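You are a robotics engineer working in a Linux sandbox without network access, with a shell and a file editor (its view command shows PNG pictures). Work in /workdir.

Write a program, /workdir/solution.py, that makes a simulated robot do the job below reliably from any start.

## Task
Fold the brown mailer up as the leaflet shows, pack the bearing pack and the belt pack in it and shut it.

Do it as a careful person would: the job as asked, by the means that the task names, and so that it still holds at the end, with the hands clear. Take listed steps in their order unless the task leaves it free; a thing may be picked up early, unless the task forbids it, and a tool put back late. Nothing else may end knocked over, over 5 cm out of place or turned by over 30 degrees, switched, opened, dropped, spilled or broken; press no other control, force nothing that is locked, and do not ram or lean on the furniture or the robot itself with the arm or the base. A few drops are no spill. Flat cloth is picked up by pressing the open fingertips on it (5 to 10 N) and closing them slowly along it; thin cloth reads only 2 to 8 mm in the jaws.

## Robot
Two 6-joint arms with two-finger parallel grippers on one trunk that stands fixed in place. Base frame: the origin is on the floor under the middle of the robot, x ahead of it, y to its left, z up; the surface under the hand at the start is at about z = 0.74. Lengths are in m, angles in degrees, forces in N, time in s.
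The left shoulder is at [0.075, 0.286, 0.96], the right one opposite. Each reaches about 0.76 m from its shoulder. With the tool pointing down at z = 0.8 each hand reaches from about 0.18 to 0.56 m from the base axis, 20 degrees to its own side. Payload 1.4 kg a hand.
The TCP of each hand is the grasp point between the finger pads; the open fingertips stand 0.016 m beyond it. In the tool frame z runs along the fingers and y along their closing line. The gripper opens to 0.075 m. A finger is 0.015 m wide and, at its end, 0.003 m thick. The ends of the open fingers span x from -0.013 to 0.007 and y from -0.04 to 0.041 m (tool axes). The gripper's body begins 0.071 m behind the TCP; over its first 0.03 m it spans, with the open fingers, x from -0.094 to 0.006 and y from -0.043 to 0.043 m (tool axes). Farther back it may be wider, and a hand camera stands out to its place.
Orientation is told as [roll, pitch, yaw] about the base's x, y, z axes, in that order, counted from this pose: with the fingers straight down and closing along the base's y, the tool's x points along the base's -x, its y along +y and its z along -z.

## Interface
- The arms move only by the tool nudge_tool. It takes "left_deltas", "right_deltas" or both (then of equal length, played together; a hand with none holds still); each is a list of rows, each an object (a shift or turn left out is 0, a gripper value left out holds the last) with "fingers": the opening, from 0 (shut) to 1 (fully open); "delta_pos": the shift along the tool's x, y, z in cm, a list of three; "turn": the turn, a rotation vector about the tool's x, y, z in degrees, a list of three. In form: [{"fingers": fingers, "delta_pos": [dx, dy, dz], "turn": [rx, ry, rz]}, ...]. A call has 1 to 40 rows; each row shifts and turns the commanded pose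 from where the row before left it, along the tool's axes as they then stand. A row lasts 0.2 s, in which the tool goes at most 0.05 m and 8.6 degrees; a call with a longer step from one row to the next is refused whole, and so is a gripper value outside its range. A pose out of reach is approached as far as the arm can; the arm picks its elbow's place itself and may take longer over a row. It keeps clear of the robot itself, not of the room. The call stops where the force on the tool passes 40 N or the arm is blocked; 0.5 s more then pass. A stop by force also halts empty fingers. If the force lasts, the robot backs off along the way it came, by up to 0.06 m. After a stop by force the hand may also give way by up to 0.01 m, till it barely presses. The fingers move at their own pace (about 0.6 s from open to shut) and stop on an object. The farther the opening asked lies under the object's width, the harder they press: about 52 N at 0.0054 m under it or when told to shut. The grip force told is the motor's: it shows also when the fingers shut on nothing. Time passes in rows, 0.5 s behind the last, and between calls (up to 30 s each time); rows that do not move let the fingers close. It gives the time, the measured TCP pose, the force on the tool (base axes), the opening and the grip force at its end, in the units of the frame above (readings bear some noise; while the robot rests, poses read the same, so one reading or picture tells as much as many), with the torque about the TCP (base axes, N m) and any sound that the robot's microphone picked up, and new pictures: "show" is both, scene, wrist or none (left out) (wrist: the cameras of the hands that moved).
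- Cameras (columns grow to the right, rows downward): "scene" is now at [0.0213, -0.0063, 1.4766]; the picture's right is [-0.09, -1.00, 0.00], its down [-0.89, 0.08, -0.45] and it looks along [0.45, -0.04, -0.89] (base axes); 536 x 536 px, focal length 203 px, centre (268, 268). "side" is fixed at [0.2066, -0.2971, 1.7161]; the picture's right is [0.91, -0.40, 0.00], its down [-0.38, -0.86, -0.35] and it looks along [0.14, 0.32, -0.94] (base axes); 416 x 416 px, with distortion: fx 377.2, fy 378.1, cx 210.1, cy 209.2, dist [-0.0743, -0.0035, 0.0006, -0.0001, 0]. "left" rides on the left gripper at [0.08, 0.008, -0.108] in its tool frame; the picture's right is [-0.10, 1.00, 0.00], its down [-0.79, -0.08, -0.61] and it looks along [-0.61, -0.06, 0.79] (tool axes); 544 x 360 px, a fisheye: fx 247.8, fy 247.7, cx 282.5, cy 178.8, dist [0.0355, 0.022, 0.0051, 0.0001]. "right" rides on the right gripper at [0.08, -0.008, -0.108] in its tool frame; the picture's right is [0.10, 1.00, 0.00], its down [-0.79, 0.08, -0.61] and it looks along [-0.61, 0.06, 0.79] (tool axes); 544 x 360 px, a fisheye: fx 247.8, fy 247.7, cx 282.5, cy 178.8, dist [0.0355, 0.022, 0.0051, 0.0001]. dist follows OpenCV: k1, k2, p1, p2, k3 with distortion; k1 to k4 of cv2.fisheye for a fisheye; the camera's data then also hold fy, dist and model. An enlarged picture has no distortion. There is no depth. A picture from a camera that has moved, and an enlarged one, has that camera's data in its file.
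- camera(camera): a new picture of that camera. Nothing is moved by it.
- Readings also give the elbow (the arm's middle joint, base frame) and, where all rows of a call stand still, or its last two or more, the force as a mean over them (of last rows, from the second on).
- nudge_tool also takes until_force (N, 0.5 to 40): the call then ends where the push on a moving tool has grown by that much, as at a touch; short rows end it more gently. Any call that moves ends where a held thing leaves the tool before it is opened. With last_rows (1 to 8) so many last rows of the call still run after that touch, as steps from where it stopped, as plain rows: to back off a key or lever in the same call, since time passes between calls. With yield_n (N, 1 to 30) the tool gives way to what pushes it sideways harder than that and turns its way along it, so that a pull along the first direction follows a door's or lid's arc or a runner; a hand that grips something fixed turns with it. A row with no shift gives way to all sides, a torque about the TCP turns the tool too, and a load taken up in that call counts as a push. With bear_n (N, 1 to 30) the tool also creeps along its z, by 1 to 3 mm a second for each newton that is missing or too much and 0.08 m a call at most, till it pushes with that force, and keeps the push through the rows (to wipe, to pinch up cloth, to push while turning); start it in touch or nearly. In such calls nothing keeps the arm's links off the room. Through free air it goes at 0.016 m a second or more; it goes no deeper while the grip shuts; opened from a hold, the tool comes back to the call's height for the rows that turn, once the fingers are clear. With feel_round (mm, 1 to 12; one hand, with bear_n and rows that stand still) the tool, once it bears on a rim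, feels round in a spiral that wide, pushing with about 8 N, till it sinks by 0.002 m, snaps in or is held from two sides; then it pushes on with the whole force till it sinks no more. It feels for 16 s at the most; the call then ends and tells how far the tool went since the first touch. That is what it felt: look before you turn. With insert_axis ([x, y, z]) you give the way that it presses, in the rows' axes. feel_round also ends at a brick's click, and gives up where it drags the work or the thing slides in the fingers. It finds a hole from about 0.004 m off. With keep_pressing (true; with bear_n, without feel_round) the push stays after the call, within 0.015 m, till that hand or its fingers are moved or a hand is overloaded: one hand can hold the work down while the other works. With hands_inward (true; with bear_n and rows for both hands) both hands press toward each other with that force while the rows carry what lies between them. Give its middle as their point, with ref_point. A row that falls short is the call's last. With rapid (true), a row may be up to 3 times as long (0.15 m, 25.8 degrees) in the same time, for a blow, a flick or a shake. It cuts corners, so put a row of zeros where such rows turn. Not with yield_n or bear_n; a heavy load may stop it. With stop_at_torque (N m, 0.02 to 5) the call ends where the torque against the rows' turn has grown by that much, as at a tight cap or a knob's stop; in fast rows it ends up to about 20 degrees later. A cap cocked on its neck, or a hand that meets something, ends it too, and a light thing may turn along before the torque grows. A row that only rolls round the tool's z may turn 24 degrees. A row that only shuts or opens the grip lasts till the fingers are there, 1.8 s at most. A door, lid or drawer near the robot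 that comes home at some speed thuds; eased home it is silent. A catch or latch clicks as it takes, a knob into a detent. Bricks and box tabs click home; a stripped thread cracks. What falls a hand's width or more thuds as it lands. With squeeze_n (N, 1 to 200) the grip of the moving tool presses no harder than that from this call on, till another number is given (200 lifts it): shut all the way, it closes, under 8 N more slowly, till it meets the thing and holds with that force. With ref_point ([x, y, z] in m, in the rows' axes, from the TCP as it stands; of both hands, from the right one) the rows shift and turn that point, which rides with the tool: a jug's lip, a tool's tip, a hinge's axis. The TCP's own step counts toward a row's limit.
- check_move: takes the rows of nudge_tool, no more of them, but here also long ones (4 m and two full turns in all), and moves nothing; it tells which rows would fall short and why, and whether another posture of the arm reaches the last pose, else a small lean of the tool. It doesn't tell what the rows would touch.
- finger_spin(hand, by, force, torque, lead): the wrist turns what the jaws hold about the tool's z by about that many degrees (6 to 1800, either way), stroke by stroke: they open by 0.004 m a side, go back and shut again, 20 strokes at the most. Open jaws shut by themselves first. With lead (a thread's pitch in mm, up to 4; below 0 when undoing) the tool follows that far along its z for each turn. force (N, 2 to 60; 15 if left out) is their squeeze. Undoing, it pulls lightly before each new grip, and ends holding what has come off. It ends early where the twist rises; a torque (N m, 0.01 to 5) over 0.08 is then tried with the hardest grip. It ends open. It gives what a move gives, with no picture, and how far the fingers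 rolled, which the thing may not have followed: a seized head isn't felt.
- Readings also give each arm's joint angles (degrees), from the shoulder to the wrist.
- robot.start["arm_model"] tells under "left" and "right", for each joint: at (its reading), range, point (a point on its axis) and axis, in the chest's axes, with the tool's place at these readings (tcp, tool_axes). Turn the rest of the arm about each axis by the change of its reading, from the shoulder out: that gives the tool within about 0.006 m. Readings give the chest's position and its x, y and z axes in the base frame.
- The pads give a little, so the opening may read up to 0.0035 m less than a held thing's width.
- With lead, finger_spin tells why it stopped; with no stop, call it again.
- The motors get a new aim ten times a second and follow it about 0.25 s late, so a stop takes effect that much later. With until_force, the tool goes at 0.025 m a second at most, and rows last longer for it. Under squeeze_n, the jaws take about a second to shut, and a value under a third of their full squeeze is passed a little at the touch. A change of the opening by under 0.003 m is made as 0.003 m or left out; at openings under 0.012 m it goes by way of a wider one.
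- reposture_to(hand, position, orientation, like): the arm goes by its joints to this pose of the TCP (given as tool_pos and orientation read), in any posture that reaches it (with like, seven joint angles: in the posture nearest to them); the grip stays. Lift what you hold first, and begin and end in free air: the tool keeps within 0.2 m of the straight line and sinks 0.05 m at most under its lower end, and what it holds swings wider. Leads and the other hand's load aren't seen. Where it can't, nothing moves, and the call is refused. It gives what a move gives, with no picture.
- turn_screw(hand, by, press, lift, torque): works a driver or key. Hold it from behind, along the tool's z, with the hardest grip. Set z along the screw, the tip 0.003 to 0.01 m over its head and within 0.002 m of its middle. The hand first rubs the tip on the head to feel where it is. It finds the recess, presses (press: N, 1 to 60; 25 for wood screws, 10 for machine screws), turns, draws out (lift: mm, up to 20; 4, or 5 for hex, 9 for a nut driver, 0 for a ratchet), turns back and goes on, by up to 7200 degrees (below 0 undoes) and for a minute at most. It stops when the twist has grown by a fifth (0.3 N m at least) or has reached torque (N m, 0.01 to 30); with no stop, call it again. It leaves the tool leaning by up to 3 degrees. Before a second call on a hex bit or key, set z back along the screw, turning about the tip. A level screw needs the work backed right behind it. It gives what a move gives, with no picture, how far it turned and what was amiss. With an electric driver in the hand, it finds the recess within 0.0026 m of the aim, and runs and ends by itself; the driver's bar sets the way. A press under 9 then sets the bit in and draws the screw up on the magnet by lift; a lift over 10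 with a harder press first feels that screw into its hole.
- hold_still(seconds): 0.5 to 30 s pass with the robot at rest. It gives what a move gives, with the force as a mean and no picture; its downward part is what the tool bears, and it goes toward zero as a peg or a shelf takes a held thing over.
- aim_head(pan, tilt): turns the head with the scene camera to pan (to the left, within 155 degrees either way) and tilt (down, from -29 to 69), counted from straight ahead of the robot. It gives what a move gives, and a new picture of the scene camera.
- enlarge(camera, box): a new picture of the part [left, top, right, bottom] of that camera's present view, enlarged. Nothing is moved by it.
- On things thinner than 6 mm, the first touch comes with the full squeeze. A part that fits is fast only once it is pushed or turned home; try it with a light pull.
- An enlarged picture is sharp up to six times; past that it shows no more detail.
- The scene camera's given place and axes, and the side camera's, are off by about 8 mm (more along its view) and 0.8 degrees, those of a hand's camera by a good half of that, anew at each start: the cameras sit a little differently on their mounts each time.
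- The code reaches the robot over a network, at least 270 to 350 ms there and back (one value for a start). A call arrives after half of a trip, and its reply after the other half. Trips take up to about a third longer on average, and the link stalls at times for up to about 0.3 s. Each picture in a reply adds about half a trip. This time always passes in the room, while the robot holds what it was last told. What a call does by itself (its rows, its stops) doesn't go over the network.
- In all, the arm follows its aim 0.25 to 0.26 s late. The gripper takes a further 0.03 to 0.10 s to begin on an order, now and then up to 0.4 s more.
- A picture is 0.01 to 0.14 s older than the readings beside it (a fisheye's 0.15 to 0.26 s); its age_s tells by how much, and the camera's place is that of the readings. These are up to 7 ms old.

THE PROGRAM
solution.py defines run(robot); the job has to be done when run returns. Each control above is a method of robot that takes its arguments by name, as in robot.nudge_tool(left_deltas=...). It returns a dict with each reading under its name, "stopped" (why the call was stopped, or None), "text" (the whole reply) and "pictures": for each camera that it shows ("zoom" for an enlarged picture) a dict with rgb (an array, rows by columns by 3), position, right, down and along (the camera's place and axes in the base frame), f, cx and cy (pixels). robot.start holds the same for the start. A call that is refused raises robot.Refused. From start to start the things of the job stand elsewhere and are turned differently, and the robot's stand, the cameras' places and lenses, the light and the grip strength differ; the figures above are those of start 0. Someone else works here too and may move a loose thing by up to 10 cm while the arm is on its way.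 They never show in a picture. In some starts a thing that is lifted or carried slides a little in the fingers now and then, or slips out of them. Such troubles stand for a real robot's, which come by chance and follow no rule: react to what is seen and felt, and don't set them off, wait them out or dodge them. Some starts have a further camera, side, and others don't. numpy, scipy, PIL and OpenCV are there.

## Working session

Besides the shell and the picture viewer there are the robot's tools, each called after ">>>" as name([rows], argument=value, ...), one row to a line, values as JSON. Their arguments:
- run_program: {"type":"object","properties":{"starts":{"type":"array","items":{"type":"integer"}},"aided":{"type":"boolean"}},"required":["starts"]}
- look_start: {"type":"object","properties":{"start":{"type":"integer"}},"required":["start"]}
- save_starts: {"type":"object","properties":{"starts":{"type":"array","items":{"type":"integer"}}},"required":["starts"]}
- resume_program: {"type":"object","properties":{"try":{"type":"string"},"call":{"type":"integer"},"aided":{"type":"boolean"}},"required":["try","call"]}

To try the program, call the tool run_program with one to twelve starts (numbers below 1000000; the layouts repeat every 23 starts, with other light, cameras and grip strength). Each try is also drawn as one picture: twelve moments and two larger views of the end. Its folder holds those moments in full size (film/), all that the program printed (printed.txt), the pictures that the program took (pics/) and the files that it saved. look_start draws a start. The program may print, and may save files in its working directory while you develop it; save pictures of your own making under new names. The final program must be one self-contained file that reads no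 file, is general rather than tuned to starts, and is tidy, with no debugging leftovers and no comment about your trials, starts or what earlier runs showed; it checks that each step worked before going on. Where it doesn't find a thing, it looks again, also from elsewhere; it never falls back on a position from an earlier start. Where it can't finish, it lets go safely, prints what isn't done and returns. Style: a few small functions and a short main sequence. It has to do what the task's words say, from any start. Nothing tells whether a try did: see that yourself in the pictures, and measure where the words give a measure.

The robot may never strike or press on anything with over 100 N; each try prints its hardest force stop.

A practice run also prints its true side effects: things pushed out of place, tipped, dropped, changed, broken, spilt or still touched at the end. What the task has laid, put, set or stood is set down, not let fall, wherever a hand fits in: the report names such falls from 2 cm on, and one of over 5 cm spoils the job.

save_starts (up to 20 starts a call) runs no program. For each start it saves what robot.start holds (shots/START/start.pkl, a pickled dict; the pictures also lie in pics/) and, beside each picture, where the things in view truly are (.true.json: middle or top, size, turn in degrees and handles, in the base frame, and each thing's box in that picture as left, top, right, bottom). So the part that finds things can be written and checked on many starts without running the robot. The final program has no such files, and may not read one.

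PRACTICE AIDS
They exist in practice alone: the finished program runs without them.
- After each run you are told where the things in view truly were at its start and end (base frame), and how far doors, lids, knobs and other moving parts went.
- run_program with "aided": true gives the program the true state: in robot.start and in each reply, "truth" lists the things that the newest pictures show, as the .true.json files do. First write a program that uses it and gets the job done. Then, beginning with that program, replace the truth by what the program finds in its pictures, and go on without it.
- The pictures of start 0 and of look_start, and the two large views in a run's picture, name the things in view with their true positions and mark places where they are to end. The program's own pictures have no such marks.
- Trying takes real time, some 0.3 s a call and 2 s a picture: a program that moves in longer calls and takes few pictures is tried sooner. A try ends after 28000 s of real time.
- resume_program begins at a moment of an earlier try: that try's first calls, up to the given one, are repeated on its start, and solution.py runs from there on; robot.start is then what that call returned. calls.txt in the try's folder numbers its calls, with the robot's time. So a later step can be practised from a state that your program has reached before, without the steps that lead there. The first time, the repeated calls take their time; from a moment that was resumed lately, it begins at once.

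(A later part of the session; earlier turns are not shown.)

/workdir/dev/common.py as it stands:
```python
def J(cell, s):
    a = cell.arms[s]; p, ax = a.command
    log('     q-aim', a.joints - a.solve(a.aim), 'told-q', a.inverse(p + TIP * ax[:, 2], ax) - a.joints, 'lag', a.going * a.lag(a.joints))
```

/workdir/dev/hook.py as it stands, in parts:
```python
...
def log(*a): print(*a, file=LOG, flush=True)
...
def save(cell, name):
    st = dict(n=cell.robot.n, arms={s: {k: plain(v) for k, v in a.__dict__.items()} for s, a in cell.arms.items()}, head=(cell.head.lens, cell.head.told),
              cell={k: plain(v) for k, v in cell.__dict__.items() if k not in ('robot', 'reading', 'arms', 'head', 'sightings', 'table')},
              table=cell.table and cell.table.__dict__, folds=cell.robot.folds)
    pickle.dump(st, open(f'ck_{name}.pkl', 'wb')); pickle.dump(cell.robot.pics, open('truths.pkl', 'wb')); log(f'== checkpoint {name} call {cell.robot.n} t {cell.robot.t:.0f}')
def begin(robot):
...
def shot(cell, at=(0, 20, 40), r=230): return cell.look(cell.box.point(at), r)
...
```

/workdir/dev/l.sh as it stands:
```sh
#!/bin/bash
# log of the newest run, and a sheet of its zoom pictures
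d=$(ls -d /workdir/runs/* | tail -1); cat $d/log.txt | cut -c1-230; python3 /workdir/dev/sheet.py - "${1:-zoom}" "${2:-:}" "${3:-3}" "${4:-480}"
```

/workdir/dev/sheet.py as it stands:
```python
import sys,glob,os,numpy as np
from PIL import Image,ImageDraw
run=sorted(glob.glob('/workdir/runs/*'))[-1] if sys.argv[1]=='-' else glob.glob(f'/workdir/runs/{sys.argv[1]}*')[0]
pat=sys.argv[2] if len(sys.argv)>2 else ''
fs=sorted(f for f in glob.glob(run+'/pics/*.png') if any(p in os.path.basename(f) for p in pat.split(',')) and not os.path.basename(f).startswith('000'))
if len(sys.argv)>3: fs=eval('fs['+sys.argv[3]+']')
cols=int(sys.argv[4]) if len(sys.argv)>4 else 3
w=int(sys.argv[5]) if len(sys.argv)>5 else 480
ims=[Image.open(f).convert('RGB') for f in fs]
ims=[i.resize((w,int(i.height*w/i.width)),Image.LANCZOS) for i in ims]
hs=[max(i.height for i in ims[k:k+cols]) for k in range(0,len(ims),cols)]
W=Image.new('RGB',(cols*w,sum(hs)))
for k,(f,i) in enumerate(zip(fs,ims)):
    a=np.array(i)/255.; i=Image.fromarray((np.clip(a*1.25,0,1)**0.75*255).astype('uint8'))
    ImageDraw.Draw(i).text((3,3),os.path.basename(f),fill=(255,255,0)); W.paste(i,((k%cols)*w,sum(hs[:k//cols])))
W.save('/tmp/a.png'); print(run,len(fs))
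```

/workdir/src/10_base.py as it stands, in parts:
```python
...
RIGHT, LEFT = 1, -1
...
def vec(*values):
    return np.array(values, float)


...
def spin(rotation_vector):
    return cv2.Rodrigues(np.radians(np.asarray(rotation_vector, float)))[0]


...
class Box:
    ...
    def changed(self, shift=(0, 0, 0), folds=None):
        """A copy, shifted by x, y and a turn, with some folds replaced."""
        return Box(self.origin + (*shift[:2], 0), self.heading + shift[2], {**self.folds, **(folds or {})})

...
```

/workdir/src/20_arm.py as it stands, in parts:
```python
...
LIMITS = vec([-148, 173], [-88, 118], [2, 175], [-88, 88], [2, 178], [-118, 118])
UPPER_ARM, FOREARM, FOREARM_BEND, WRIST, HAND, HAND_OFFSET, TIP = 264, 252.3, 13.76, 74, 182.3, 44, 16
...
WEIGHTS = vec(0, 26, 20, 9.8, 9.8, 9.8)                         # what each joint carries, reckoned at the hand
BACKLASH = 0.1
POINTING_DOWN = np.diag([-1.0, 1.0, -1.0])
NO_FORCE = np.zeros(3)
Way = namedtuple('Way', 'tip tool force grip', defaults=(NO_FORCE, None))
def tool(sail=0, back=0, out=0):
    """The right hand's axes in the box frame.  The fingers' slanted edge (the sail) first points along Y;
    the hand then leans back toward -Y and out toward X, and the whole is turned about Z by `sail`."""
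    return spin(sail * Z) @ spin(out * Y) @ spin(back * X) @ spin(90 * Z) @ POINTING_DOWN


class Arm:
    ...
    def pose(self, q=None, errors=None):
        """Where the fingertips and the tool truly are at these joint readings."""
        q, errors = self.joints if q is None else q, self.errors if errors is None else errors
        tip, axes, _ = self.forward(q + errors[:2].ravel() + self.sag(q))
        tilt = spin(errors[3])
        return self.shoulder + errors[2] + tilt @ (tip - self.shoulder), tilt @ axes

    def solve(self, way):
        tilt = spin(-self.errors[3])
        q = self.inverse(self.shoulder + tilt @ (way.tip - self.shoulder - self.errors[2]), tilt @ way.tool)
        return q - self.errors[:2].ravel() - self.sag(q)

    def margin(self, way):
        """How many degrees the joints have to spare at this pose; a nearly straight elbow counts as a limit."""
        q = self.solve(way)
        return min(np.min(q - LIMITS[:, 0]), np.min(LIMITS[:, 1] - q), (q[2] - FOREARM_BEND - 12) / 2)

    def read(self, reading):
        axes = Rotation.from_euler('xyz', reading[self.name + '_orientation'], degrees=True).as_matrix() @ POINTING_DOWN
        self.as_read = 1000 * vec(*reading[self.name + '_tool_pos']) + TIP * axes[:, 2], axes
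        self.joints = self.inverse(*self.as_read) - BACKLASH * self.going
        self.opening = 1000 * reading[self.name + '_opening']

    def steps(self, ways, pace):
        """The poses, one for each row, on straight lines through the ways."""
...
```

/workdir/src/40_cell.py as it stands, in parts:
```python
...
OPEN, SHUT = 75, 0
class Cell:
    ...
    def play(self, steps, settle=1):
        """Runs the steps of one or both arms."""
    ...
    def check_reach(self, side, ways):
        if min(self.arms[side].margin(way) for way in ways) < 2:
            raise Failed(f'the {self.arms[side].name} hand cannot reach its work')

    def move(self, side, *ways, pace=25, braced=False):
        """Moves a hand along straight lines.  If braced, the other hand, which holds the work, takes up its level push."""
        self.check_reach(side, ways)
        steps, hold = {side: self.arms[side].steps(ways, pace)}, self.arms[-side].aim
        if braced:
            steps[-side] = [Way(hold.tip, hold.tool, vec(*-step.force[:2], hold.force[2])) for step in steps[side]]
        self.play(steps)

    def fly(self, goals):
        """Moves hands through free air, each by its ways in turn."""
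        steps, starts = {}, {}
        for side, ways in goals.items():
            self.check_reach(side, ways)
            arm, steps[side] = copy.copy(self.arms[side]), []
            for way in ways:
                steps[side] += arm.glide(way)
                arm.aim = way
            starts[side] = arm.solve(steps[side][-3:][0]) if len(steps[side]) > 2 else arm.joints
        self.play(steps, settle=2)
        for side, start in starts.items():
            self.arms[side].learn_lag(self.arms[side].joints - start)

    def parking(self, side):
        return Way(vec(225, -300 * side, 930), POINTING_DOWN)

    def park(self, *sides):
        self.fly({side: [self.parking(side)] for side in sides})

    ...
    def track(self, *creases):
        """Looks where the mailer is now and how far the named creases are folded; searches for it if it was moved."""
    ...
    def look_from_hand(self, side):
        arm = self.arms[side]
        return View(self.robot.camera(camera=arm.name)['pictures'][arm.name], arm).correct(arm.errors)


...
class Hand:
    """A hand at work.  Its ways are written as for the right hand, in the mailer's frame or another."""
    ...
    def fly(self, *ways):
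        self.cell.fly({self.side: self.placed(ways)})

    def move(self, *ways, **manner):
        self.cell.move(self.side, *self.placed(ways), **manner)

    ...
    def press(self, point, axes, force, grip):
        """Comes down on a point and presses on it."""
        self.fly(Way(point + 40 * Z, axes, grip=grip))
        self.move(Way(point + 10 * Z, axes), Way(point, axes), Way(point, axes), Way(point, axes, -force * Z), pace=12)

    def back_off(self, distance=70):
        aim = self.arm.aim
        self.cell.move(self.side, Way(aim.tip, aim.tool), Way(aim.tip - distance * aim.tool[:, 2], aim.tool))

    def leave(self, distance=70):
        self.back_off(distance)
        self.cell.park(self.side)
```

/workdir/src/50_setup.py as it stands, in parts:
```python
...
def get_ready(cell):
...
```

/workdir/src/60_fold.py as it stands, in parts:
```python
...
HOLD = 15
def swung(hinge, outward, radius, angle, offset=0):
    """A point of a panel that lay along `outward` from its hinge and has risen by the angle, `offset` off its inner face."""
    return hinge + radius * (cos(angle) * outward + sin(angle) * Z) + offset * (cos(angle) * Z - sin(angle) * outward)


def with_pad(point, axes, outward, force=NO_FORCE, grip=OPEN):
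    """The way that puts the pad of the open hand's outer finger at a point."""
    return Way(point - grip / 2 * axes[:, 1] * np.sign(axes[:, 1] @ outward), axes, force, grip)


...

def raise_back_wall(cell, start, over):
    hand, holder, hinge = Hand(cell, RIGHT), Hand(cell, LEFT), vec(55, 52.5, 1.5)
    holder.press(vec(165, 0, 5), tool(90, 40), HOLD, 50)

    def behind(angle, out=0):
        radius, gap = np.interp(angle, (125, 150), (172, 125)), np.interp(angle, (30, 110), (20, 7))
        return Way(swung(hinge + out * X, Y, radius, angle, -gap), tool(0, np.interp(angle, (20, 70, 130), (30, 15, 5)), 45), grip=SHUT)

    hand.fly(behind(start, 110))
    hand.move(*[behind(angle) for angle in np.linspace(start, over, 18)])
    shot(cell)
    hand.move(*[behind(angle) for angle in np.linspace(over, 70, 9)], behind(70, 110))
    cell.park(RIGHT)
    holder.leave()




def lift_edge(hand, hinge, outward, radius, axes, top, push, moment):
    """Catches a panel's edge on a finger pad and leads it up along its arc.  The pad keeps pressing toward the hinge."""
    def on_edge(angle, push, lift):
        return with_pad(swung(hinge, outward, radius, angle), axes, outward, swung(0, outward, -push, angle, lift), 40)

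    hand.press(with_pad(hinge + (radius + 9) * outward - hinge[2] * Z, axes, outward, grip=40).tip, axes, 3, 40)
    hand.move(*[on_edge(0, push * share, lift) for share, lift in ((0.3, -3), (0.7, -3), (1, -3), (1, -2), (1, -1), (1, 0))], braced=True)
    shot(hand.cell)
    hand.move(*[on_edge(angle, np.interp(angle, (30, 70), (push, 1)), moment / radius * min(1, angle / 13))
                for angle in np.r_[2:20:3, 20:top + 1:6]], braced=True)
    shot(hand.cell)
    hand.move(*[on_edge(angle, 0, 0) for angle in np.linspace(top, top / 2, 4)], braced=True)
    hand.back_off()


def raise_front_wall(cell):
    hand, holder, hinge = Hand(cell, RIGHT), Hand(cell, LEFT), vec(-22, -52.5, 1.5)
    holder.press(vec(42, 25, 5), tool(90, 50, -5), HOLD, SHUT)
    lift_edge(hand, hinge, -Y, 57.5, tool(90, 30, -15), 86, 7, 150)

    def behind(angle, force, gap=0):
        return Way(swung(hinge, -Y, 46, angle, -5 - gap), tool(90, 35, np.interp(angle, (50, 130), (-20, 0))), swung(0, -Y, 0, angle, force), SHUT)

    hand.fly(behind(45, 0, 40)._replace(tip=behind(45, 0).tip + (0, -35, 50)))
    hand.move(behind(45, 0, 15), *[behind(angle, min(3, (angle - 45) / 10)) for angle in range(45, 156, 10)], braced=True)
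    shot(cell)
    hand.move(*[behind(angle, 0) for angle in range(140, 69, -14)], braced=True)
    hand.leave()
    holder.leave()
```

```bash
cd /workdir
python3 - <<'E'
p='/workdir/src/40_cell.py'; s=open(p).read()
a=s.index('    def move(self, side, *ways, pace=25, braced'); b=s.index('    def fly(self, goals)')
s=s[:a]+'''    def move(self, side, *ways, pace=25):
        """Moves a hand along straight lines."""
        self.check_reach(side, ways)
        self.play({side: self.arms[side].steps(ways, pace)})

'''+s[b:]
open(p,'w').write(s)
p='/workdir/src/60_fold.py'; s=open(p).read(); s=s.replace(', braced=True',''); open(p,'w').write(s)
E
cat > dev/x.py <<'E'
def run(robot):
    cell = begin(robot)
    global VERBOSE
    VERBOSE = False
    get_ready(cell)
    T = cell.table
    log('table', T.edge, np.degrees(np.angle(T.inward)), T.end, {k: (v.origin, v.heading) for k, v in cell.packs.items()})
    save(cell, 'cal')
    VERBOSE = True
    hand, holder, hinge = Hand(cell, RIGHT), Hand(cell, LEFT), vec(22, -52.5, 1.5)
    holder.press(vec(5, 20, 5), tool(90, 40), HOLD, 30)
    for push in (4, 6):
        axes = tool(90, 30, -12); outward = -Y; radius = 57.5
        def on_edge(angle, push, lift):
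            return with_pad(swung(hinge, outward, radius, angle), axes, outward, swung(0, outward, -push, angle, lift), 40)
        hand.press(with_pad(hinge + (radius + 9) * outward + 1.5 * Z, axes, outward, grip=40).tip, axes, 3, 40)
        hand.move(*[on_edge(0, push * share, lift) for share, lift in ((0.3, -3), (0.7, -3), (1, -3), (1, -2), (1, -1), (1, 0))])
        cell.look_from_hand(RIGHT)
        for angles in ((2, 5, 8), (11, 14, 17), (21, 26, 32, 38, 44)):
            hand.move(*[on_edge(angle, push, 150 / radius * min(1, angle / 13)) for angle in angles])
            cell.look_from_hand(RIGHT)
        hand.back_off()
    cell.park(RIGHT); holder.leave()
    cell.track('front')
E
python3 dev/mk.py dev/x.py; python3 - <<'E'
import json
for s in range(23):
    t={}
    for c in ('scene','left','right','side'):
        try: t.update({e['name']:e for e in json.load(open(f'/workdir/shots/{s}/pics/000_{c}.true.json'))['things']})
        except Exception: pass
    print(s,[(n[:8],e.get('centre',e.get('top'))[:2]) for n,e in t.items() if 'mailer' not in n and 'pack' not in n][:2],end='; ')
E
```

```text
0 []; 1 []; 2 []; 3 []; 4 [('silicone', [0.273, 0.498]), ('scrap tr', [0.513, 0.368])]; 5 []; 6 [('silicone', [0.373, 0.448]), ('scrap tr', [0.613, 0.318])]; 7 []; 8 []; 9 []; 10 []; 11 [('leaflet', [0.576, -0.57])]; 12 [('silicone', [0.323, 0.448]), ('scrap tr', [0.563, 0.318])]; 13 []; 14 [('silicone', [0.651, 0.124])]; 15 [('silicone', [0.423, 0.448]), ('scrap tr', [0.663, 0.318])]; 16 [('silicone', [0.373, 0.448]), ('scrap tr', [0.613, 0.318])]; 17 [('silicone', [0.373, 0.498]), ('scrap tr', [0.613, 0.368])]; 18 []; 19 [('silicone', [0.373, 0.448])]; 20 [('silicone', [0.273, 0.498]), ('scrap tr', [0.513, 0.368])]; 21 []; 22 [('leaflet', [0.588, -0.674])]; 
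```

>>> run_program(starts=[0], aided=true)

```text
start 0: the program ran to its end; ended at 104 s after 55 calls; force stops 0; side effects: none; picture: runs/032_start0/film.png
truly, at the start (base frame, m): brown mailer middle [0.391, -0.078, 0.741], turned -73.0 degrees; bearing pack middle [0.341, 0.198, 0.748], turned -30.0 degrees; brown mailer inside top [0.395, -0.077, 0.743], turned -73.0 degrees; belt pack middle [0.318, -0.303, 0.748], turned -83.0 degrees; brown mailer right front ear middle [0.347, -0.205, 0.741], turned to -0.0 degrees (shut 90.0, open 0.0); brown mailer left front ear middle [0.283, 0.001, 0.741], turned to -0.0 degrees (shut 90.0, open 0.0); brown mailer left inner wall middle [0.337, 0.095, 0.741], turned to 0.0 degrees (shut 90.0, open 0.0); brown mailer left wall top middle [0.347, 0.065, 0.741], turned to 0.0 degrees (shut 90.0, open 0.0); brown mailer right outer wall middle [0.426, -0.19, 0.741], turned to -0.0 degrees (shut 90.0, open 0.0); brown mailer right wall top middle [0.436, -0.221, 0.741], turned to 0.0 degrees (shut 90.0, open 0.0); brown mailer left outer wall middle [0.356, 0.034, 0.741], turned to -0.0 degrees (shut 90.0, open 0.0); brown mailer front wall middle [0.314, -0.102, 0.741], turned to 0.0 degrees (shut 90.0, open 0.0); brown mailer right inner wall middle [0.445, -0.252, 0.741], turned to 0.0 degrees (shut 90.0, open 0.0); brown mailer left back ear middle [0.436, 0.049, 0.741], turned to 0.0 degrees (shut 90.0, open 0.0); brown mailer right back ear middle [0.5, -0.157, 0.741], turned to 0.0 degrees (shut 90.0, open 0.0); brown mailer back wall middle [0.469, -0.054, 0.741], turned to -0.0 degrees (shut 90.0, open 0.0)
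truly, at the end (base frame, m): brown mailer middle [0.396, -0.078, 0.742], turned -72.0 degrees; bearing pack middle [0.341, 0.198, 0.748], turned -30.0 degrees; brown mailer inside top [0.4, -0.077, 0.743], turned -72.0 degrees; belt pack middle [0.318, -0.303, 0.748], turned -83.0 degrees; brown mailer right front ear middle [0.353, -0.206, 0.742], turned to 0.0 degrees (shut 90.0, open 0.0); silicone sock middle [0.323, 0.498, 0.75], turned -90.0 degrees; brown mailer front wall middle [0.318, -0.103, 0.742], turned to 0.1 degrees (shut 90.0, open 0.0); brown mailer right wall top middle [0.442, -0.221, 0.742], turned to -0.0 degrees (shut 90.0, open 0.0); brown mailer right inner wall middle [0.452, -0.251, 0.742], turned to -0.0 degrees (shut 90.0, open 0.0); brown mailer right outer wall middle [0.432, -0.19, 0.742], turned to 0.2 degrees (shut 90.0, open 0.0); brown mailer left inner wall middle [0.34, 0.094, 0.742], turned to -0.0 degrees (shut 90.0, open 0.0); brown mailer left wall top middle [0.35, 0.064, 0.742], turned to -0.0 degrees (shut 90.0, open 0.0); brown mailer left outer wall middle [0.36, 0.033, 0.742], turned to 0.1 degrees (shut 90.0, open 0.0); brown mailer left front ear middle [0.286, 0.0, 0.742], turned to 0.0 degrees (shut 90.0, open 0.0); brown mailer right back ear middle [0.505, -0.156, 0.742], turned to 0.0 degrees (shut 90.0, open 0.0); brown mailer left back ear middle [0.439, 0.049, 0.742], turned to 0.0 degrees (shut 90.0, open 0.0)
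truly, parts that move: brown mailer right front ear turns from 90 (shut) to 0 (open) degrees: -0 at the start, -0 to -0 on the way, 0 at the end; brown mailer left front ear turns from 90 (shut) to 0 (open) degrees: -0 at the start, -0 to -0 on the way, 0 at the end; brown mailer left inner wall turns from 90 (shut) to 0 (open) degrees: 0 at the start, 0 to 0 on the way, -0 at the end; brown mailer left wall top turns from 90 (shut) to 0 (open) degrees: 0 at the start, 0 to 0 on the way, -0 at the end; brown mailer right outer wall turns from 90 (shut) to 0 (open) degrees: -0 at the start, -0 to 0.2 on the way, 0.2 at the end; brown mailer right wall top turns from 90 (shut) to 0 (open) degrees: 0 at the start, 0 to 0 on the way, -0 at the end; brown mailer left outer wall turns from 90 (shut) to 0 (open) degrees: -0 at the start, -0 to 0.2 on the way, 0.1 at the end; brown mailer front wall turns from 90 (shut) to 0 (open) degrees: 0 at the start, 0 to 5.9 on the way, 0.1 at the end
```

```bash
cd /workdir; dev/l.sh right -8: 4 380 | tail -n +13
```

```text
  [27] TRUE [0.391, -0.078, 0.741] 17.0 tilt 0 
table 232.582539175684 -0.17103166964991307 -431.06934511746556 {'belt pack': (array([ 317.1, -304.5,  740.3]), 5.710593223571777), 'bearing pack': (array([344.7, 192. , 740.3]), 60.2551155090332)}
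== checkpoint cal call 27 t 48
28 54s l aim [-5. 20. 45.] err [-0.8 -3.5 -5.2] F [-6. -4.  2.] o 30.0
29 57s l aim [-5. 20.  5.] err [-3.6 -7.1 -3.9] F [-1. -1. 23.] o 29.6
30 62s r aim [ 22. -99.  47.] err [ 1.5  0.4 -1.5] F [1. 0. 4.] o 40.0
31 64s r aim [ 22. -99.   7.] err [ 1.5 -4.6  0.9] F [ 1.  0. 13.] o 40.0
32 66s r aim [ 22. -90.   6.] err [-0.1  2.3  3.3] F [ 1. -8.  4.] o 40.4
  [33] TRUE [0.393, -0.079, 0.741] 17.0 tilt 0 
34 68s r aim [ 22. -90.  14.] err [-0.1  2.1  0.4] F [ 1. -5. -7.] o 40.4
  [35] TRUE [0.393, -0.079, 0.741] 17.0 tilt 0 front=5
36 71s r aim [ 22. -88.  22.] err [-6.1 53.1 27.2] F [-2. -0. -4.] o 40.0
  [37] TRUE [0.393, -0.079, 0.741] 17.0 tilt 0 
38 73s r aim [ 22. -74.  46.] err [-3.4 36.3 14.6] F [-1. -2. -6.] o 40.0
  [39] TRUE [0.393, -0.079, 0.741] 17.0 tilt 0 
40 76s r aim [ 57. -87. 105.] err [-1.2 -0.4 -0.3] F [-1. -1. -4.] o 40.0
41 78s r aim [ 22. -99.  47.] err [ 2.9 -2.5 -0.4] F [2. 1. 3.] o 40.0
42 80s r aim [ 22. -99.   7.] err [ 2.7 -3.6  0.7] F [ 2.  1. 13.] o 40.0
43 82s r aim [ 22. -90.   6.] err [4.1 6.  3.5] F [ -1. -12.   3.] o 40.8
  [44] TRUE [0.396, -0.079, 0.741] 18.0 tilt 0 
45 85s r aim [ 22. -90.  14.] err [4.2 5.5 1.5] F [-0. -8. -8.] o 40.8
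  [46] TRUE [0.396, -0.079, 0.741] 18.0 tilt 0 front=6
47 87s r aim [ 22. -88.  22.] err [ 0.8 58.4 29.5] F [-0.  0. -5.] o 39.6
  [48] TRUE [0.396, -0.079, 0.741] 18.0 tilt 0 
49 90s r aim [ 22. -74.  46.] err [ 5.4 42.6 14. ] F [-2. -2. -6.] o 40.0
  [50] TRUE [0.396, -0.079, 0.741] 18.0 tilt 0 
51 92s r aim [ 57. -87. 105.] err [ 0.4 -0.9  0.7] F [-2.  0. -4.] o 40.0
52 97s r aim [ 160. -223.  190.] err [ 0.2 -3.3 -0. ] F [-1.  0. -5.] o 40.0
53 99s l aim [-50.  20.  59.] err [-0.6 -0.9 -1.4] F [ 5.  3. -2.] o 30.0
54 103s l aim [-414.  -49.  190.] err [-0.2  1.1 -0.9] F [2. 4. 1.] o 30.0
  [55] TRUE [0.396, -0.078, 0.742] 18.0 tilt 0 
  seen [396.5 -82.8 740.3] 17.5 front=-1
/workdir/runs/032_start0 8
```

View /tmp/a.png

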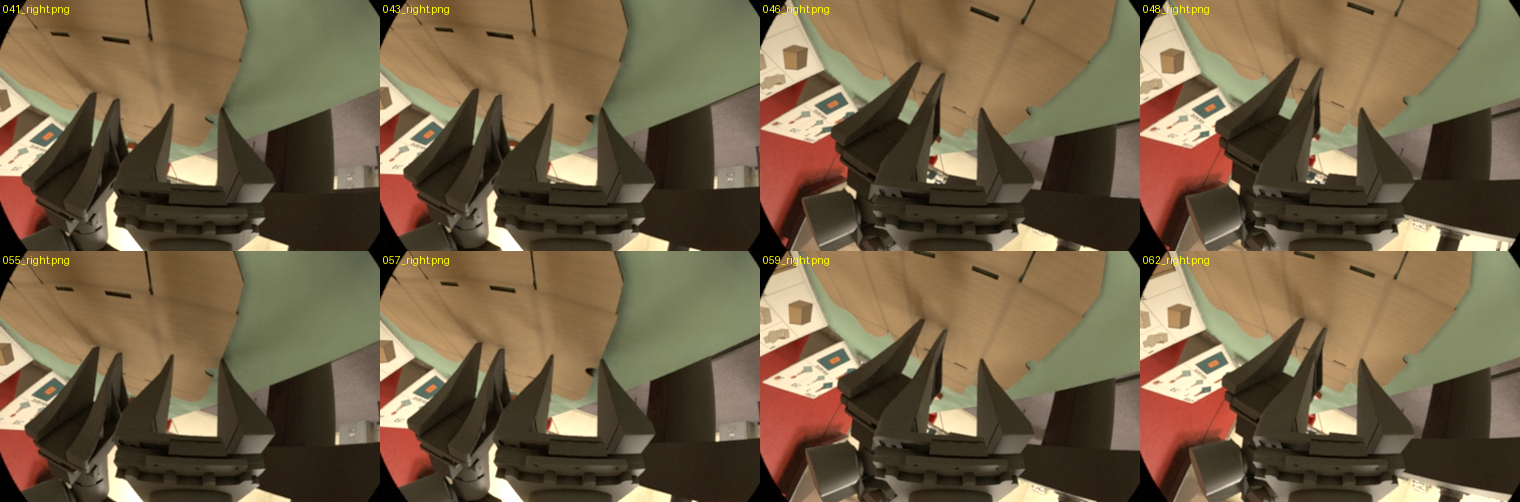

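```bash
cd /workdir
python3 - <<'E'
p='/workdir/src/60_fold.py'; s=open(p).read()
a=s.index('def raise_back_wall'); b=s.index('def lift_edge'); c=s.index('def raise_front_wall')
s=s[:a]+s[b:c]+'''def behind_front_wall(angle, force=0, clear=0):
    hinge = vec(22, -52.5 - clear, 1.5 + clear / 2)
    return Way(swung(hinge, -Y, 44, angle, np.interp(angle, (20, 60), (-10, -5))), tool(90, 35, np.interp(angle, (25, 130), (-45, 0))),
               swung(0, -Y, 0, angle, force), SHUT)


def lift_front_wall(cell):
    """Rocks the blank onto its half raised back wall, gets a finger under the front wall and bends it up."""
    hand, holder = Hand(cell, RIGHT), Hand(cell, LEFT)

    def straddling(rock, force):
        return Way(vec(25, 52.5, 3) + spin(rock * X) @ vec(0, -12, 7), spin((10 + rock) * X) @ tool(90, 25), -force * Z, OPEN)

    hand.fly(behind_front_wall(20, clear=45))
    holder.press(*straddling(0, 0)[:2], 2, OPEN)
    holder.move(straddling(-22, 2))
    hand.move(behind_front_wall(20, clear=10), behind_front_wall(20))
    shot(cell)
    holder.move(straddling(0, 4), straddling(5, 8), straddling(5, HOLD))
    shot(cell)
    hand.move(*[behind_front_wall(angle, 3) for angle in range(20, 66, 5)])
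    shot(cell)
    hand.move(*[behind_front_wall(angle) for angle in (55, 45, 35, 25)], behind_front_wall(25, clear=45))
    cell.park(RIGHT)
    holder.leave()


def fold_back_wall(cell, start, over):
    hand, holder, hinge = Hand(cell, RIGHT), Hand(cell, LEFT), vec(55, 52.5, 1.5)
    holder.press(vec(165, 0, 5), tool(90, 40), HOLD, 50)

    def behind(angle, out=0):
        radius, gap = np.interp(angle, (90, 140), (172, 95)), np.interp(angle, (30, 110), (20, 7))
        return Way(swung(hinge + out * X, Y, radius, angle, -gap), tool(0, np.interp(angle, (20, 70, 130), (30, 15, 5)), 45), grip=SHUT)

    hand.fly(behind(start, 110))
    hand.move(*[behind(angle) for angle in np.linspace(start, over, 18)])
    shot(cell)
    hand.move(*[behind(angle) for angle in np.linspace(over, 70, 9)], behind(70, 110))
    cell.park(RIGHT)
    holder.leave()


def fold_front_wall(cell, start, over):
    hand, holder = Hand(cell, RIGHT), Hand(cell, LEFT)
    holder.press(vec(10, 22, 5), tool(90, 45, -8), HOLD, SHUT)
    hand.fly(behind_front_wall(start, clear=45))
    hand.move(behind_front_wall(start, clear=10), behind_front_wall(start),
              *[behind_front_wall(angle, np.interp(angle, (start, start + 20, 150), (0, 3, 5))) for angle in np.linspace(start, over, 18)])
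    shot(cell)
    hand.move(*[behind_front_wall(angle) for angle in np.linspace(over, 70, 7)])
    hand.leave()
    holder.leave()
'''
open(p,'w').write(s)
E
cat > dev/x.py <<'E'
def run(robot):
    cell = begin(robot)
    lift_front_wall(cell)
    cell.box = cell.box.changed(folds={'front': 28}); cell.track('front', 'back')
    save(cell, 'front1')
    fold_back_wall(cell, cell.box.folds['back'] - 6, 158)
    cell.box = cell.box.changed(folds={'back': 85}); cell.track('front', 'back', 'lid')
    save(cell, 'back')
    fold_front_wall(cell, 20, 158)
    cell.box = cell.box.changed(folds={'front': 85}); cell.track('front', 'back', 'lid')
    save(cell, 'front')
E
python3 dev/mk.py dev/x.py 028 lifted
```

```text
resume 028_start21 call 51
dry run: worst margin [np.float64(16.698350459215675), ('right', array([  22., -141.,   34.]))]
```

>>> resume_program(try="028_start21", call=51, aided=true)

```text
start 21: the program crashed; ended at 121 s after 4 calls; force stops 0; side effects: none; picture: runs/033_start21/film.png
truly, at the start (base frame, m): brown mailer middle [0.459, 0.015, 0.741], turned -99.0 degrees; bearing pack middle [0.484, 0.314, 0.748], turned -34.0 degrees; brown mailer inside top [0.463, 0.014, 0.743], turned -99.0 degrees; belt pack middle [0.551, -0.329, 0.748], turned 99.0 degrees; brown mailer left front ear middle [0.398, 0.134, 0.741], turned to -0.0 degrees (shut 90.0, open 0.0); brown mailer front wall middle [0.379, 0.028, 0.741], turned to 0.0 degrees (shut 90.0, open 0.0); brown mailer right front ear middle [0.363, -0.079, 0.741], turned to -0.0 degrees (shut 90.0, open 0.0); brown mailer left outer wall middle [0.478, 0.131, 0.741], turned to -0.0 degrees (shut 90.0, open 0.0); brown mailer left wall top middle [0.484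, 0.163, 0.741], turned to 0.0 degrees (shut 90.0, open 0.0); brown mailer left inner wall middle [0.489, 0.194, 0.741], turned to 0.0 degrees (shut 90.0, open 0.0); brown mailer right wall top middle [0.435, -0.133, 0.741], turned to 0.0 degrees (shut 90.0, open 0.0); brown mailer right inner wall middle [0.43, -0.165, 0.741], turned to 0.0 degrees (shut 90.0, open 0.0); brown mailer right outer wall middle [0.44, -0.101, 0.741], turned to -0.0 degrees (shut 90.0, open 0.0); brown mailer left back ear middle [0.556, 0.108, 0.741], turned to 0.0 degrees (shut 90.0, open 0.0); brown mailer right back ear middle [0.521, -0.105, 0.741], turned to 0.0 degrees (shut 90.0, open 0.0); brown mailer back wall middle [0.54, 0.002, 0.741], turned to -0.0 degrees (shut 90.0, open 0.0)
truly, at the end (base frame, m): brown mailer middle [0.386, -0.001, 0.742], turned -94.0 degrees; bearing pack middle [0.484, 0.314, 0.748], turned -34.0 degrees; brown mailer inside top [0.39, -0.001, 0.743], turned -94.0 degrees; belt pack middle [0.551, -0.329, 0.748], turned 99.0 degrees; brown mailer right inner wall middle [0.373, -0.182, 0.742], turned to -0.0 degrees (shut 90.0, open 0.0); brown mailer left front ear middle [0.314, 0.112, 0.741], turned to 0.4 degrees (shut 90.0, open 0.0); brown mailer right front ear middle [0.298, -0.103, 0.741], turned to 0.0 degrees (shut 90.0, open 0.0); brown mailer right wall top middle [0.375, -0.15, 0.742], turned to -0.0 degrees (shut 90.0, open 0.0); brown mailer left inner wall middle [0.399, 0.18, 0.742], turned to 0.0 degrees (shut 90.0, open 0.0); brown mailer left wall top middle [0.397, 0.149, 0.742], turned to 0.3 degrees (shut 90.0, open 0.0); brown mailer right outer wall middle [0.377, -0.118, 0.742], turned to 0.4 degrees (shut 90.0, open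 0.0); brown mailer left outer wall middle [0.394, 0.116, 0.742], turned to 0.0 degrees (shut 90.0, open 0.0); silicone sock middle [0.423, 0.498, 0.75], turned -90.0 degrees; brown mailer right back ear middle [0.453, -0.114, 0.757], turned to 0.2 degrees (shut 90.0, open 0.0); brown mailer left back ear middle [0.469, 0.101, 0.757], turned to 0.0 degrees (shut 90.0, open 0.0); brown mailer front wall middle [0.305, 0.005, 0.741], turned to -1.5 degrees (shut 90.0, open 0.0)
truly, parts that move: brown mailer left front ear turns from 90 (shut) to 0 (open) degrees: -0 at the start, -0 to 0.4 on the way, 0.4 at the end; brown mailer front wall turns from 90 (shut) to 0 (open) degrees: 0 at the start, -1.5 to 0 on the way, -1.5 at the end; brown mailer right front ear turns from 90 (shut) to 0 (open) degrees: -0 at the start, -0 to -0 on the way, 0 at the end; brown mailer left outer wall turns from 90 (shut) to 0 (open) degrees: -0 at the start, -0 to -0 on the way, 0 at the end; brown mailer left wall top turns from 90 (shut) to 0 (open) degrees: 0 at the start, 0 to 0.3 on the way, 0.3 at the end; brown mailer left inner wall turns from 90 (shut) to 0 (open) degrees: 0 at the start, 0 to 0 on the way, 0 at the end; brown mailer right wall top turns from 90 (shut) to 0 (open) degrees: 0 at the start, 0 to 0 on the way, -0 at the end; brown mailer right inner wall turns from 90 (shut) to 0 (open) degrees: 0 at the start, 0 to 0 on the way, -0 at the end
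Traceback (most recent call last):
  File "solution.py", line 1010, in run
    lift_front_wall(cell)
    ~~~~~~~~~~~~~~~^^^^^^
  File "solution.py", line 899, in lift_front_wall
    hand.fly(behind_front_wall(20, clear=45))
    ~~~~~~~~^^^^^^^^^^^^^^^^^^^^^^^^^^^^^^^^^
  File "solution.py", line 620, in fly
    self.cell.fly({self.side: self.placed(ways)})
    ~~~~~~~~~~~~~^^^^^^^^^^^^^^^^^^^^^^^^^^^^^^^^
  File "solution.py", line 553, in fly
    self.play(steps, settle=2)
    ~~~~~~~~~^^^^^^^^^^^^^^^^^
  File "solution.py", line 968, in play
    _play(self, steps, **kw)
    ~~~~~^^^^^^^^^^^^^^^^^^^
  File "solution.py", line 532, in play
    raise Failed(f'a move was cut short: {reply["stopped"] or "out of reach"}')
<run_path>.Failed: a move was cut short: out of reach
```

```bash
cd /workdir; dev/l.sh zoom -8: 4 340
```

```text
  !! 52 None ["right hand out of reach, approached as far as the arm can: row 15 (row 15: the arm would meet the robot's body; short by 0.006 m and 2.0 degrees)"]
  !! 53 None ["right hand out of reach, approached as far as the arm can: row 1 (row 1: the arm would meet the robot's body; short by 0.009 m and 0.0 degrees)"]
/workdir/runs/033_start21 1
```

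View /tmp/a.png

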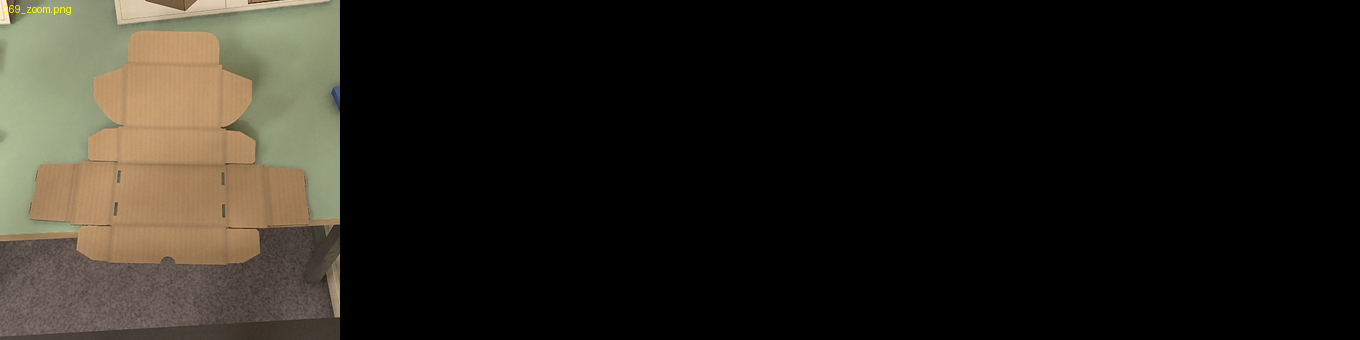

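```bash
cd /workdir; python3 - <<'E'
p='/workdir/src/20_arm.py'; s=open(p).read()
s=s.replace('''        """How many degrees the joints have to spare at this pose; a nearly straight elbow counts as a limit."""
        q = self.solve(way)
        return min(np.min(q - LIMITS[:, 0]), np.min(LIMITS[:, 1] - q), (q[2] - FOREARM_BEND - 12) / 2)
''','''        """How many degrees the joints have to spare at this pose.  A nearly straight elbow and the trunk count as limits."""
        q, width = self.solve(way), 37 + (self.opening if way.grip is None else way.grip) / 2
        corners = vec([-81, width, -86], [-81, -width, -86], [6, width, -86], [6, -width, -86], [95, 0, -128], [-44, 0, -182])
        trunk = way.tip[0] + np.min(corners @ way.tool[0] - (0, 0, 0, 0, 10, 35)) - TRUNK_FRONT
        return min(np.min(q - LIMITS[:, 0]), np.min(LIMITS[:, 1] - q), (q[2] - FOREARM_BEND - 12) / 2, 2 + trunk / 3)
''')
s=s.replace("BACKLASH = 0.1\n","BACKLASH = 0.1\nTRUNK_FRONT = 150\n")
open(p,'w').write(s)
p='/workdir/src/60_fold.py'; s=open(p).read()
s=s.replace('''def behind_front_wall(angle, force=0, clear=0):
    hinge = vec(22, -52.5 - clear, 1.5 + clear / 2)
''','''def behind_front_wall(angle, force=0, shift=(0, 0, 0)):
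    hinge = vec(22, -52.5, 1.5) + shift
''')
s=s.replace("hand.fly(behind_front_wall(20, clear=45))","hand.fly(behind_front_wall(20, 0, (150, -10, 60)), behind_front_wall(20, 0, (140, -10, 12)))")
s=s.replace("behind_front_wall(20, clear=10)","behind_front_wall(20, 0, (0, -10, 4))")
s=s.replace("behind_front_wall(25, clear=45))","behind_front_wall(22, 0, (0, -12, 2)),\n              behind_front_wall(22, 0, (150, -12, 10)), behind_front_wall(22, 0, (160, -12, 70)))")
s=s.replace("hand.fly(behind_front_wall(start, clear=45))","hand.fly(behind_front_wall(start, 0, (150, -12, 60)), behind_front_wall(start, 0, (140, -12, 10)))")
s=s.replace("behind_front_wall(start, clear=10)","behind_front_wall(start, 0, (0, -12, 3))")
open(p,'w').write(s)
p='/workdir/src/40_cell.py'; s=open(p).read()
s=s.replace("Way(vec(225, -300 * side, 930), POINTING_DOWN)","Way(vec(265, -300 * side, 930), POINTING_DOWN)") if False else s
open(p,'w').write(s)
E
python3 dev/mk.py dev/x.py 028 lifted
```

```text
resume 028_start21 call 51
UNREACHABLE right [ 172. -107.   67.] [ 43.   3. 187. -65.  93. -56.] line [1014, 902, 623, 550]
UNREACHABLE right [ 162. -107.   19.] [  46.   60.  183. -118.   96.  -54.] line [1014, 902, 623, 550]
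UNREACHABLE right [  22. -107.   11.] [ 68.  36. 156. -64. 113. -41.] line [1014, 905, 626, 543]
UNREACHABLE right [ 22. -97.   7.] [ 66.  38. 155. -65. 112. -42.] line [1014, 905, 626, 543]
dry run: worst margin [np.float64(-39.28118548377823), ('right', array([ 172., -109.,   19.]))]
```

```bash
cd /workdir; python3 - <<'E'
p='/workdir/src/20_arm.py'; s=open(p).read()
s=s.replace("(0, 0, 0, 0, 10, 35)","(0, 0, 0, 0, 10, -25)")
open(p,'w').write(s)
p='/workdir/src/60_fold.py'; s=open(p).read()
s=s.replace('''def behind_front_wall(angle, force=0, shift=(0, 0, 0)):
    hinge = vec(22, -52.5, 1.5) + shift
    return Way(swung(hinge, ''','''BEFORE_FRONT_WALL = [Way(vec(22, -124, height), tool(90, 35, -18), grip=SHUT) for height in (90, 14)]


def behind_front_wall(angle, force=0):
    return Way(swung(vec(22, -52.5, 1.5), ''')
s=s.replace("hand.fly(behind_front_wall(20, 0, (150, -10, 60)), behind_front_wall(20, 0, (140, -10, 12)))","hand.fly(*BEFORE_FRONT_WALL)")
s=s.replace("behind_front_wall(20, 0, (0, -10, 4)), ","")
s=s.replace("behind_front_wall(22, 0, (0, -12, 2)),\n              behind_front_wall(22, 0, (150, -12, 10)), behind_front_wall(22, 0, (160, -12, 70)))","*BEFORE_FRONT_WALL[::-1])")
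s=s.replace("hand.fly(behind_front_wall(start, 0, (150, -12, 60)), behind_front_wall(start, 0, (140, -12, 10)))","hand.fly(*BEFORE_FRONT_WALL)")
s=s.replace("behind_front_wall(start, 0, (0, -12, 3)), ","")
open(p,'w').write(s)
E
python3 dev/mk.py dev/x.py 028 lifted
```

```text
resume 028_start21 call 51
UNREACHABLE right [ 312. -143.  190.] [  0. -14. 125.  70.  92.   3.] line [1015, 914, 564, 550]
UNREACHABLE left [-287. -175.  190.] [  2. -14. 124.  68.  91.   0.] line [1015, 915, 643, 564, 550]
UNREACHABLE right [ 312. -143.  190.] [  0. -14. 125.  70.  92.   3.] line [1018, 930, 564, 550]
UNREACHABLE left [-287. -175.  190.] [  2. -14. 124.  68.  91.   0.] line [1018, 931, 643, 564, 550]
dry run: worst margin [np.float64(-8.0), ('right', array([ 312., -143.,  190.]))]
```

```bash
cd /workdir; python3 - <<'E'
p='/workdir/src/20_arm.py'; s=open(p).read()
a=s.index("        corners = vec([-81"); b=s.index("        return min(np.min(q - LIMITS")
s=s[:a]+'''        x, _, z = (way.tip + vec([-81, width, -86], [-81, -width, -86], [6, width, -86], [6, -width, -86], [100, 0, -128]) @ way.tool.T).T
        trunk = np.min(x + np.maximum(z - 900, 0)) - TRUNK_FRONT
'''+s[b:]
open(p,'w').write(s)
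E
python3 dev/mk.py dev/x.py 028 lifted
```

```text
resume 028_start21 call 51
dry run: worst margin [np.float64(11.524331636045057), ('right', array([ 22., -97.,   7.]))]
```

>>> resume_program(try="028_start21", call=51, aided=true)

```text
start 21: the program crashed; ended at 133 s after 9 calls; force stops 0; side effects: none; picture: runs/034_start21/film.png
truly, at the start (base frame, m): brown mailer middle [0.459, 0.015, 0.741], turned -99.0 degrees; bearing pack middle [0.484, 0.314, 0.748], turned -34.0 degrees; brown mailer inside top [0.463, 0.014, 0.743], turned -99.0 degrees; belt pack middle [0.551, -0.329, 0.748], turned 99.0 degrees; brown mailer left front ear middle [0.398, 0.134, 0.741], turned to -0.0 degrees (shut 90.0, open 0.0); brown mailer front wall middle [0.379, 0.028, 0.741], turned to 0.0 degrees (shut 90.0, open 0.0); brown mailer right front ear middle [0.363, -0.079, 0.741], turned to -0.0 degrees (shut 90.0, open 0.0); brown mailer left outer wall middle [0.478, 0.131, 0.741], turned to -0.0 degrees (shut 90.0, open 0.0); brown mailer left wall top middle [0.484, 0.163, 0.741], turned to 0.0 degrees (shut 90.0, open 0.0); brown mailer left inner wall middle [0.489, 0.194, 0.741], turned to 0.0 degrees (shut 90.0, open 0.0); brown mailer right wall top middle [0.435, -0.133, 0.741], turned to 0.0 degrees (shut 90.0, open 0.0); brown mailer right inner wall middle [0.43, -0.165, 0.741], turned to 0.0 degrees (shut 90.0, open 0.0); brown mailer right outer wall middle [0.44, -0.101, 0.741], turned to -0.0 degrees (shut 90.0, open 0.0); brown mailer left back ear middle [0.556, 0.108, 0.741], turned to 0.0 degrees (shut 90.0, open 0.0); brown mailer right back ear middle [0.521, -0.105, 0.741], turned to 0.0 degrees (shut 90.0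, open 0.0); brown mailer back wall middle [0.54, 0.002, 0.741], turned to -0.0 degrees (shut 90.0, open 0.0)
truly, at the end (base frame, m): brown mailer middle [0.413, 0.0, 0.762], turned -60.0 degrees; bearing pack middle [0.484, 0.314, 0.748], turned -34.0 degrees; brown mailer inside top [0.417, 0.002, 0.762], turned -60.0 degrees; belt pack middle [0.551, -0.329, 0.748], turned 99.0 degrees; brown mailer left inner wall middle [0.322, 0.157, 0.764], turned to 0.0 degrees (shut 90.0, open 0.0); brown mailer left wall top middle [0.337, 0.129, 0.764], turned to 0.3 degrees (shut 90.0, open 0.0); brown mailer right front ear middle [0.404, -0.13, 0.794], turned to 0.0 degrees (shut 90.0, open 0.0); brown mailer left front ear middle [0.295, 0.056, 0.794], turned to 0.4 degrees (shut 90.0, open 0.0); brown mailer left outer wall middle [0.354, 0.101, 0.763], turned to 1.2 degrees (shut 90.0, open 0.0); brown mailer front wall middle [0.349, -0.038, 0.795], turned to 1.3 degrees (shut 90.0, open 0.0); brown mailer left back ear middle [0.424, 0.131, 0.742], turned to 0.0 degrees (shut 90.0, open 0.0); silicone sock middle [0.423, 0.498, 0.75], turned -90.0 degrees; brown mailer right wall top middle [0.489, -0.129, 0.763], turned to -0.0 degrees (shut 90.0, open 0.0); brown mailer right inner wall middle [0.505, -0.156, 0.763], turned to -0.0 degrees (shut 90.0, open 0.0); brown mailer right outer wall middle [0.473, -0.101, 0.763], turned to 0.5 degrees (shut 90.0, open 0.0); brown mailer left lid wing middle [0.499, 0.164, 0.742], turned to 0.0 degrees (shut 90.0, open 0.0)
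truly, parts that move: brown mailer left front ear turns from 90 (shut) to 0 (open) degrees: -0 at the start, -0 to 0.4 on the way, 0.4 at the end; brown mailer front wall turns from 90 (shut) to 0 (open) degrees: 0 at the start, -1.5 to 1.3 on the way, 1.3 at the end; brown mailer right front ear turns from 90 (shut) to 0 (open) degrees: -0 at the start, -0 to -0 on the way, 0 at the end; brown mailer left outer wall turns from 90 (shut) to 0 (open) degrees: -0 at the start, -0 to 1.4 on the way, 1.2 at the end; brown mailer left wall top turns from 90 (shut) to 0 (open) degrees: 0 at the start, 0 to 0.3 on the way, 0.3 at the end; brown mailer left inner wall turns from 90 (shut) to 0 (open) degrees: 0 at the start, 0 to 0 on the way, 0 at the end; brown mailer right wall top turns from 90 (shut) to 0 (open) degrees: 0 at the start, 0 to 0 on the way, -0 at the end; brown mailer right inner wall turns from 90 (shut) to 0 (open) degrees: 0 at the start, 0 to 0 on the way, -0 at the end
Traceback (most recent call last):
  File "solution.py", line 1015, in run
    lift_front_wall(cell)
    ~~~~~~~~~~~~~~~^^^^^^
  File "solution.py", line 907, in lift_front_wall
    hand.move(behind_front_wall(20))
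    ~~~~~~~~~^^^^^^^^^^^^^^^^^^^^^^^
  File "solution.py", line 626, in move
    self.cell.move(self.side, *self.placed(ways), **manner)
    ~~~~~~~~~~~~~~^^^^^^^^^^^^^^^^^^^^^^^^^^^^^^^^^^^^^^^^^
  File "solution.py", line 544, in move
    self.play({side: self.arms[side].steps(ways, pace)})
    ~~~~~~~~~^^^^^^^^^^^^^^^^^^^^^^^^^^^^^^^^^^^^^^^^^^^
  File "solution.py", line 973, in play
    _play(self, steps, **kw)
    ~~~~~^^^^^^^^^^^^^^^^^^^
  File "solution.py", line 535, in play
    raise Failed(f'a move was cut short: {reply["stopped"] or "out of reach"}')
<run_path>.Failed: a move was cut short: out of reach
```

```bash
cd /workdir; dev/l.sh zoom -8: 4 340
```

```text
52 117s r aim [  22. -124.   14.] err [ 1.7 -1.4 -4.5] F [-0. -0.  3.] o 0.0
53 121s l aim [-25.  41.  50.] err [ 2.4 -4.2  0.5] F [-3. -5.  1.] o 74.9
54 123s l aim [-25.  41.  10.] err [ 3.2 -3.4  2.9] F [1. 2. 9.] o 74.9
55 125s l aim [-25.  44.  14.] err [ 4.2  5.4 -1.4] F [-2. -9.  4.] o 74.9
  !! 56 None ["right hand out of reach, approached as far as the arm can: row 3 (row 3: the arm would meet the robot's body; short by 0.004 m and 4.0 degrees)"]
  !! 57 None ["right hand out of reach, approached as far as the arm can: row 1 (row 1: the arm would meet the robot's body; short by 0.01 m and 0.0 degrees)"]
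/workdir/runs/034_start21 1
```

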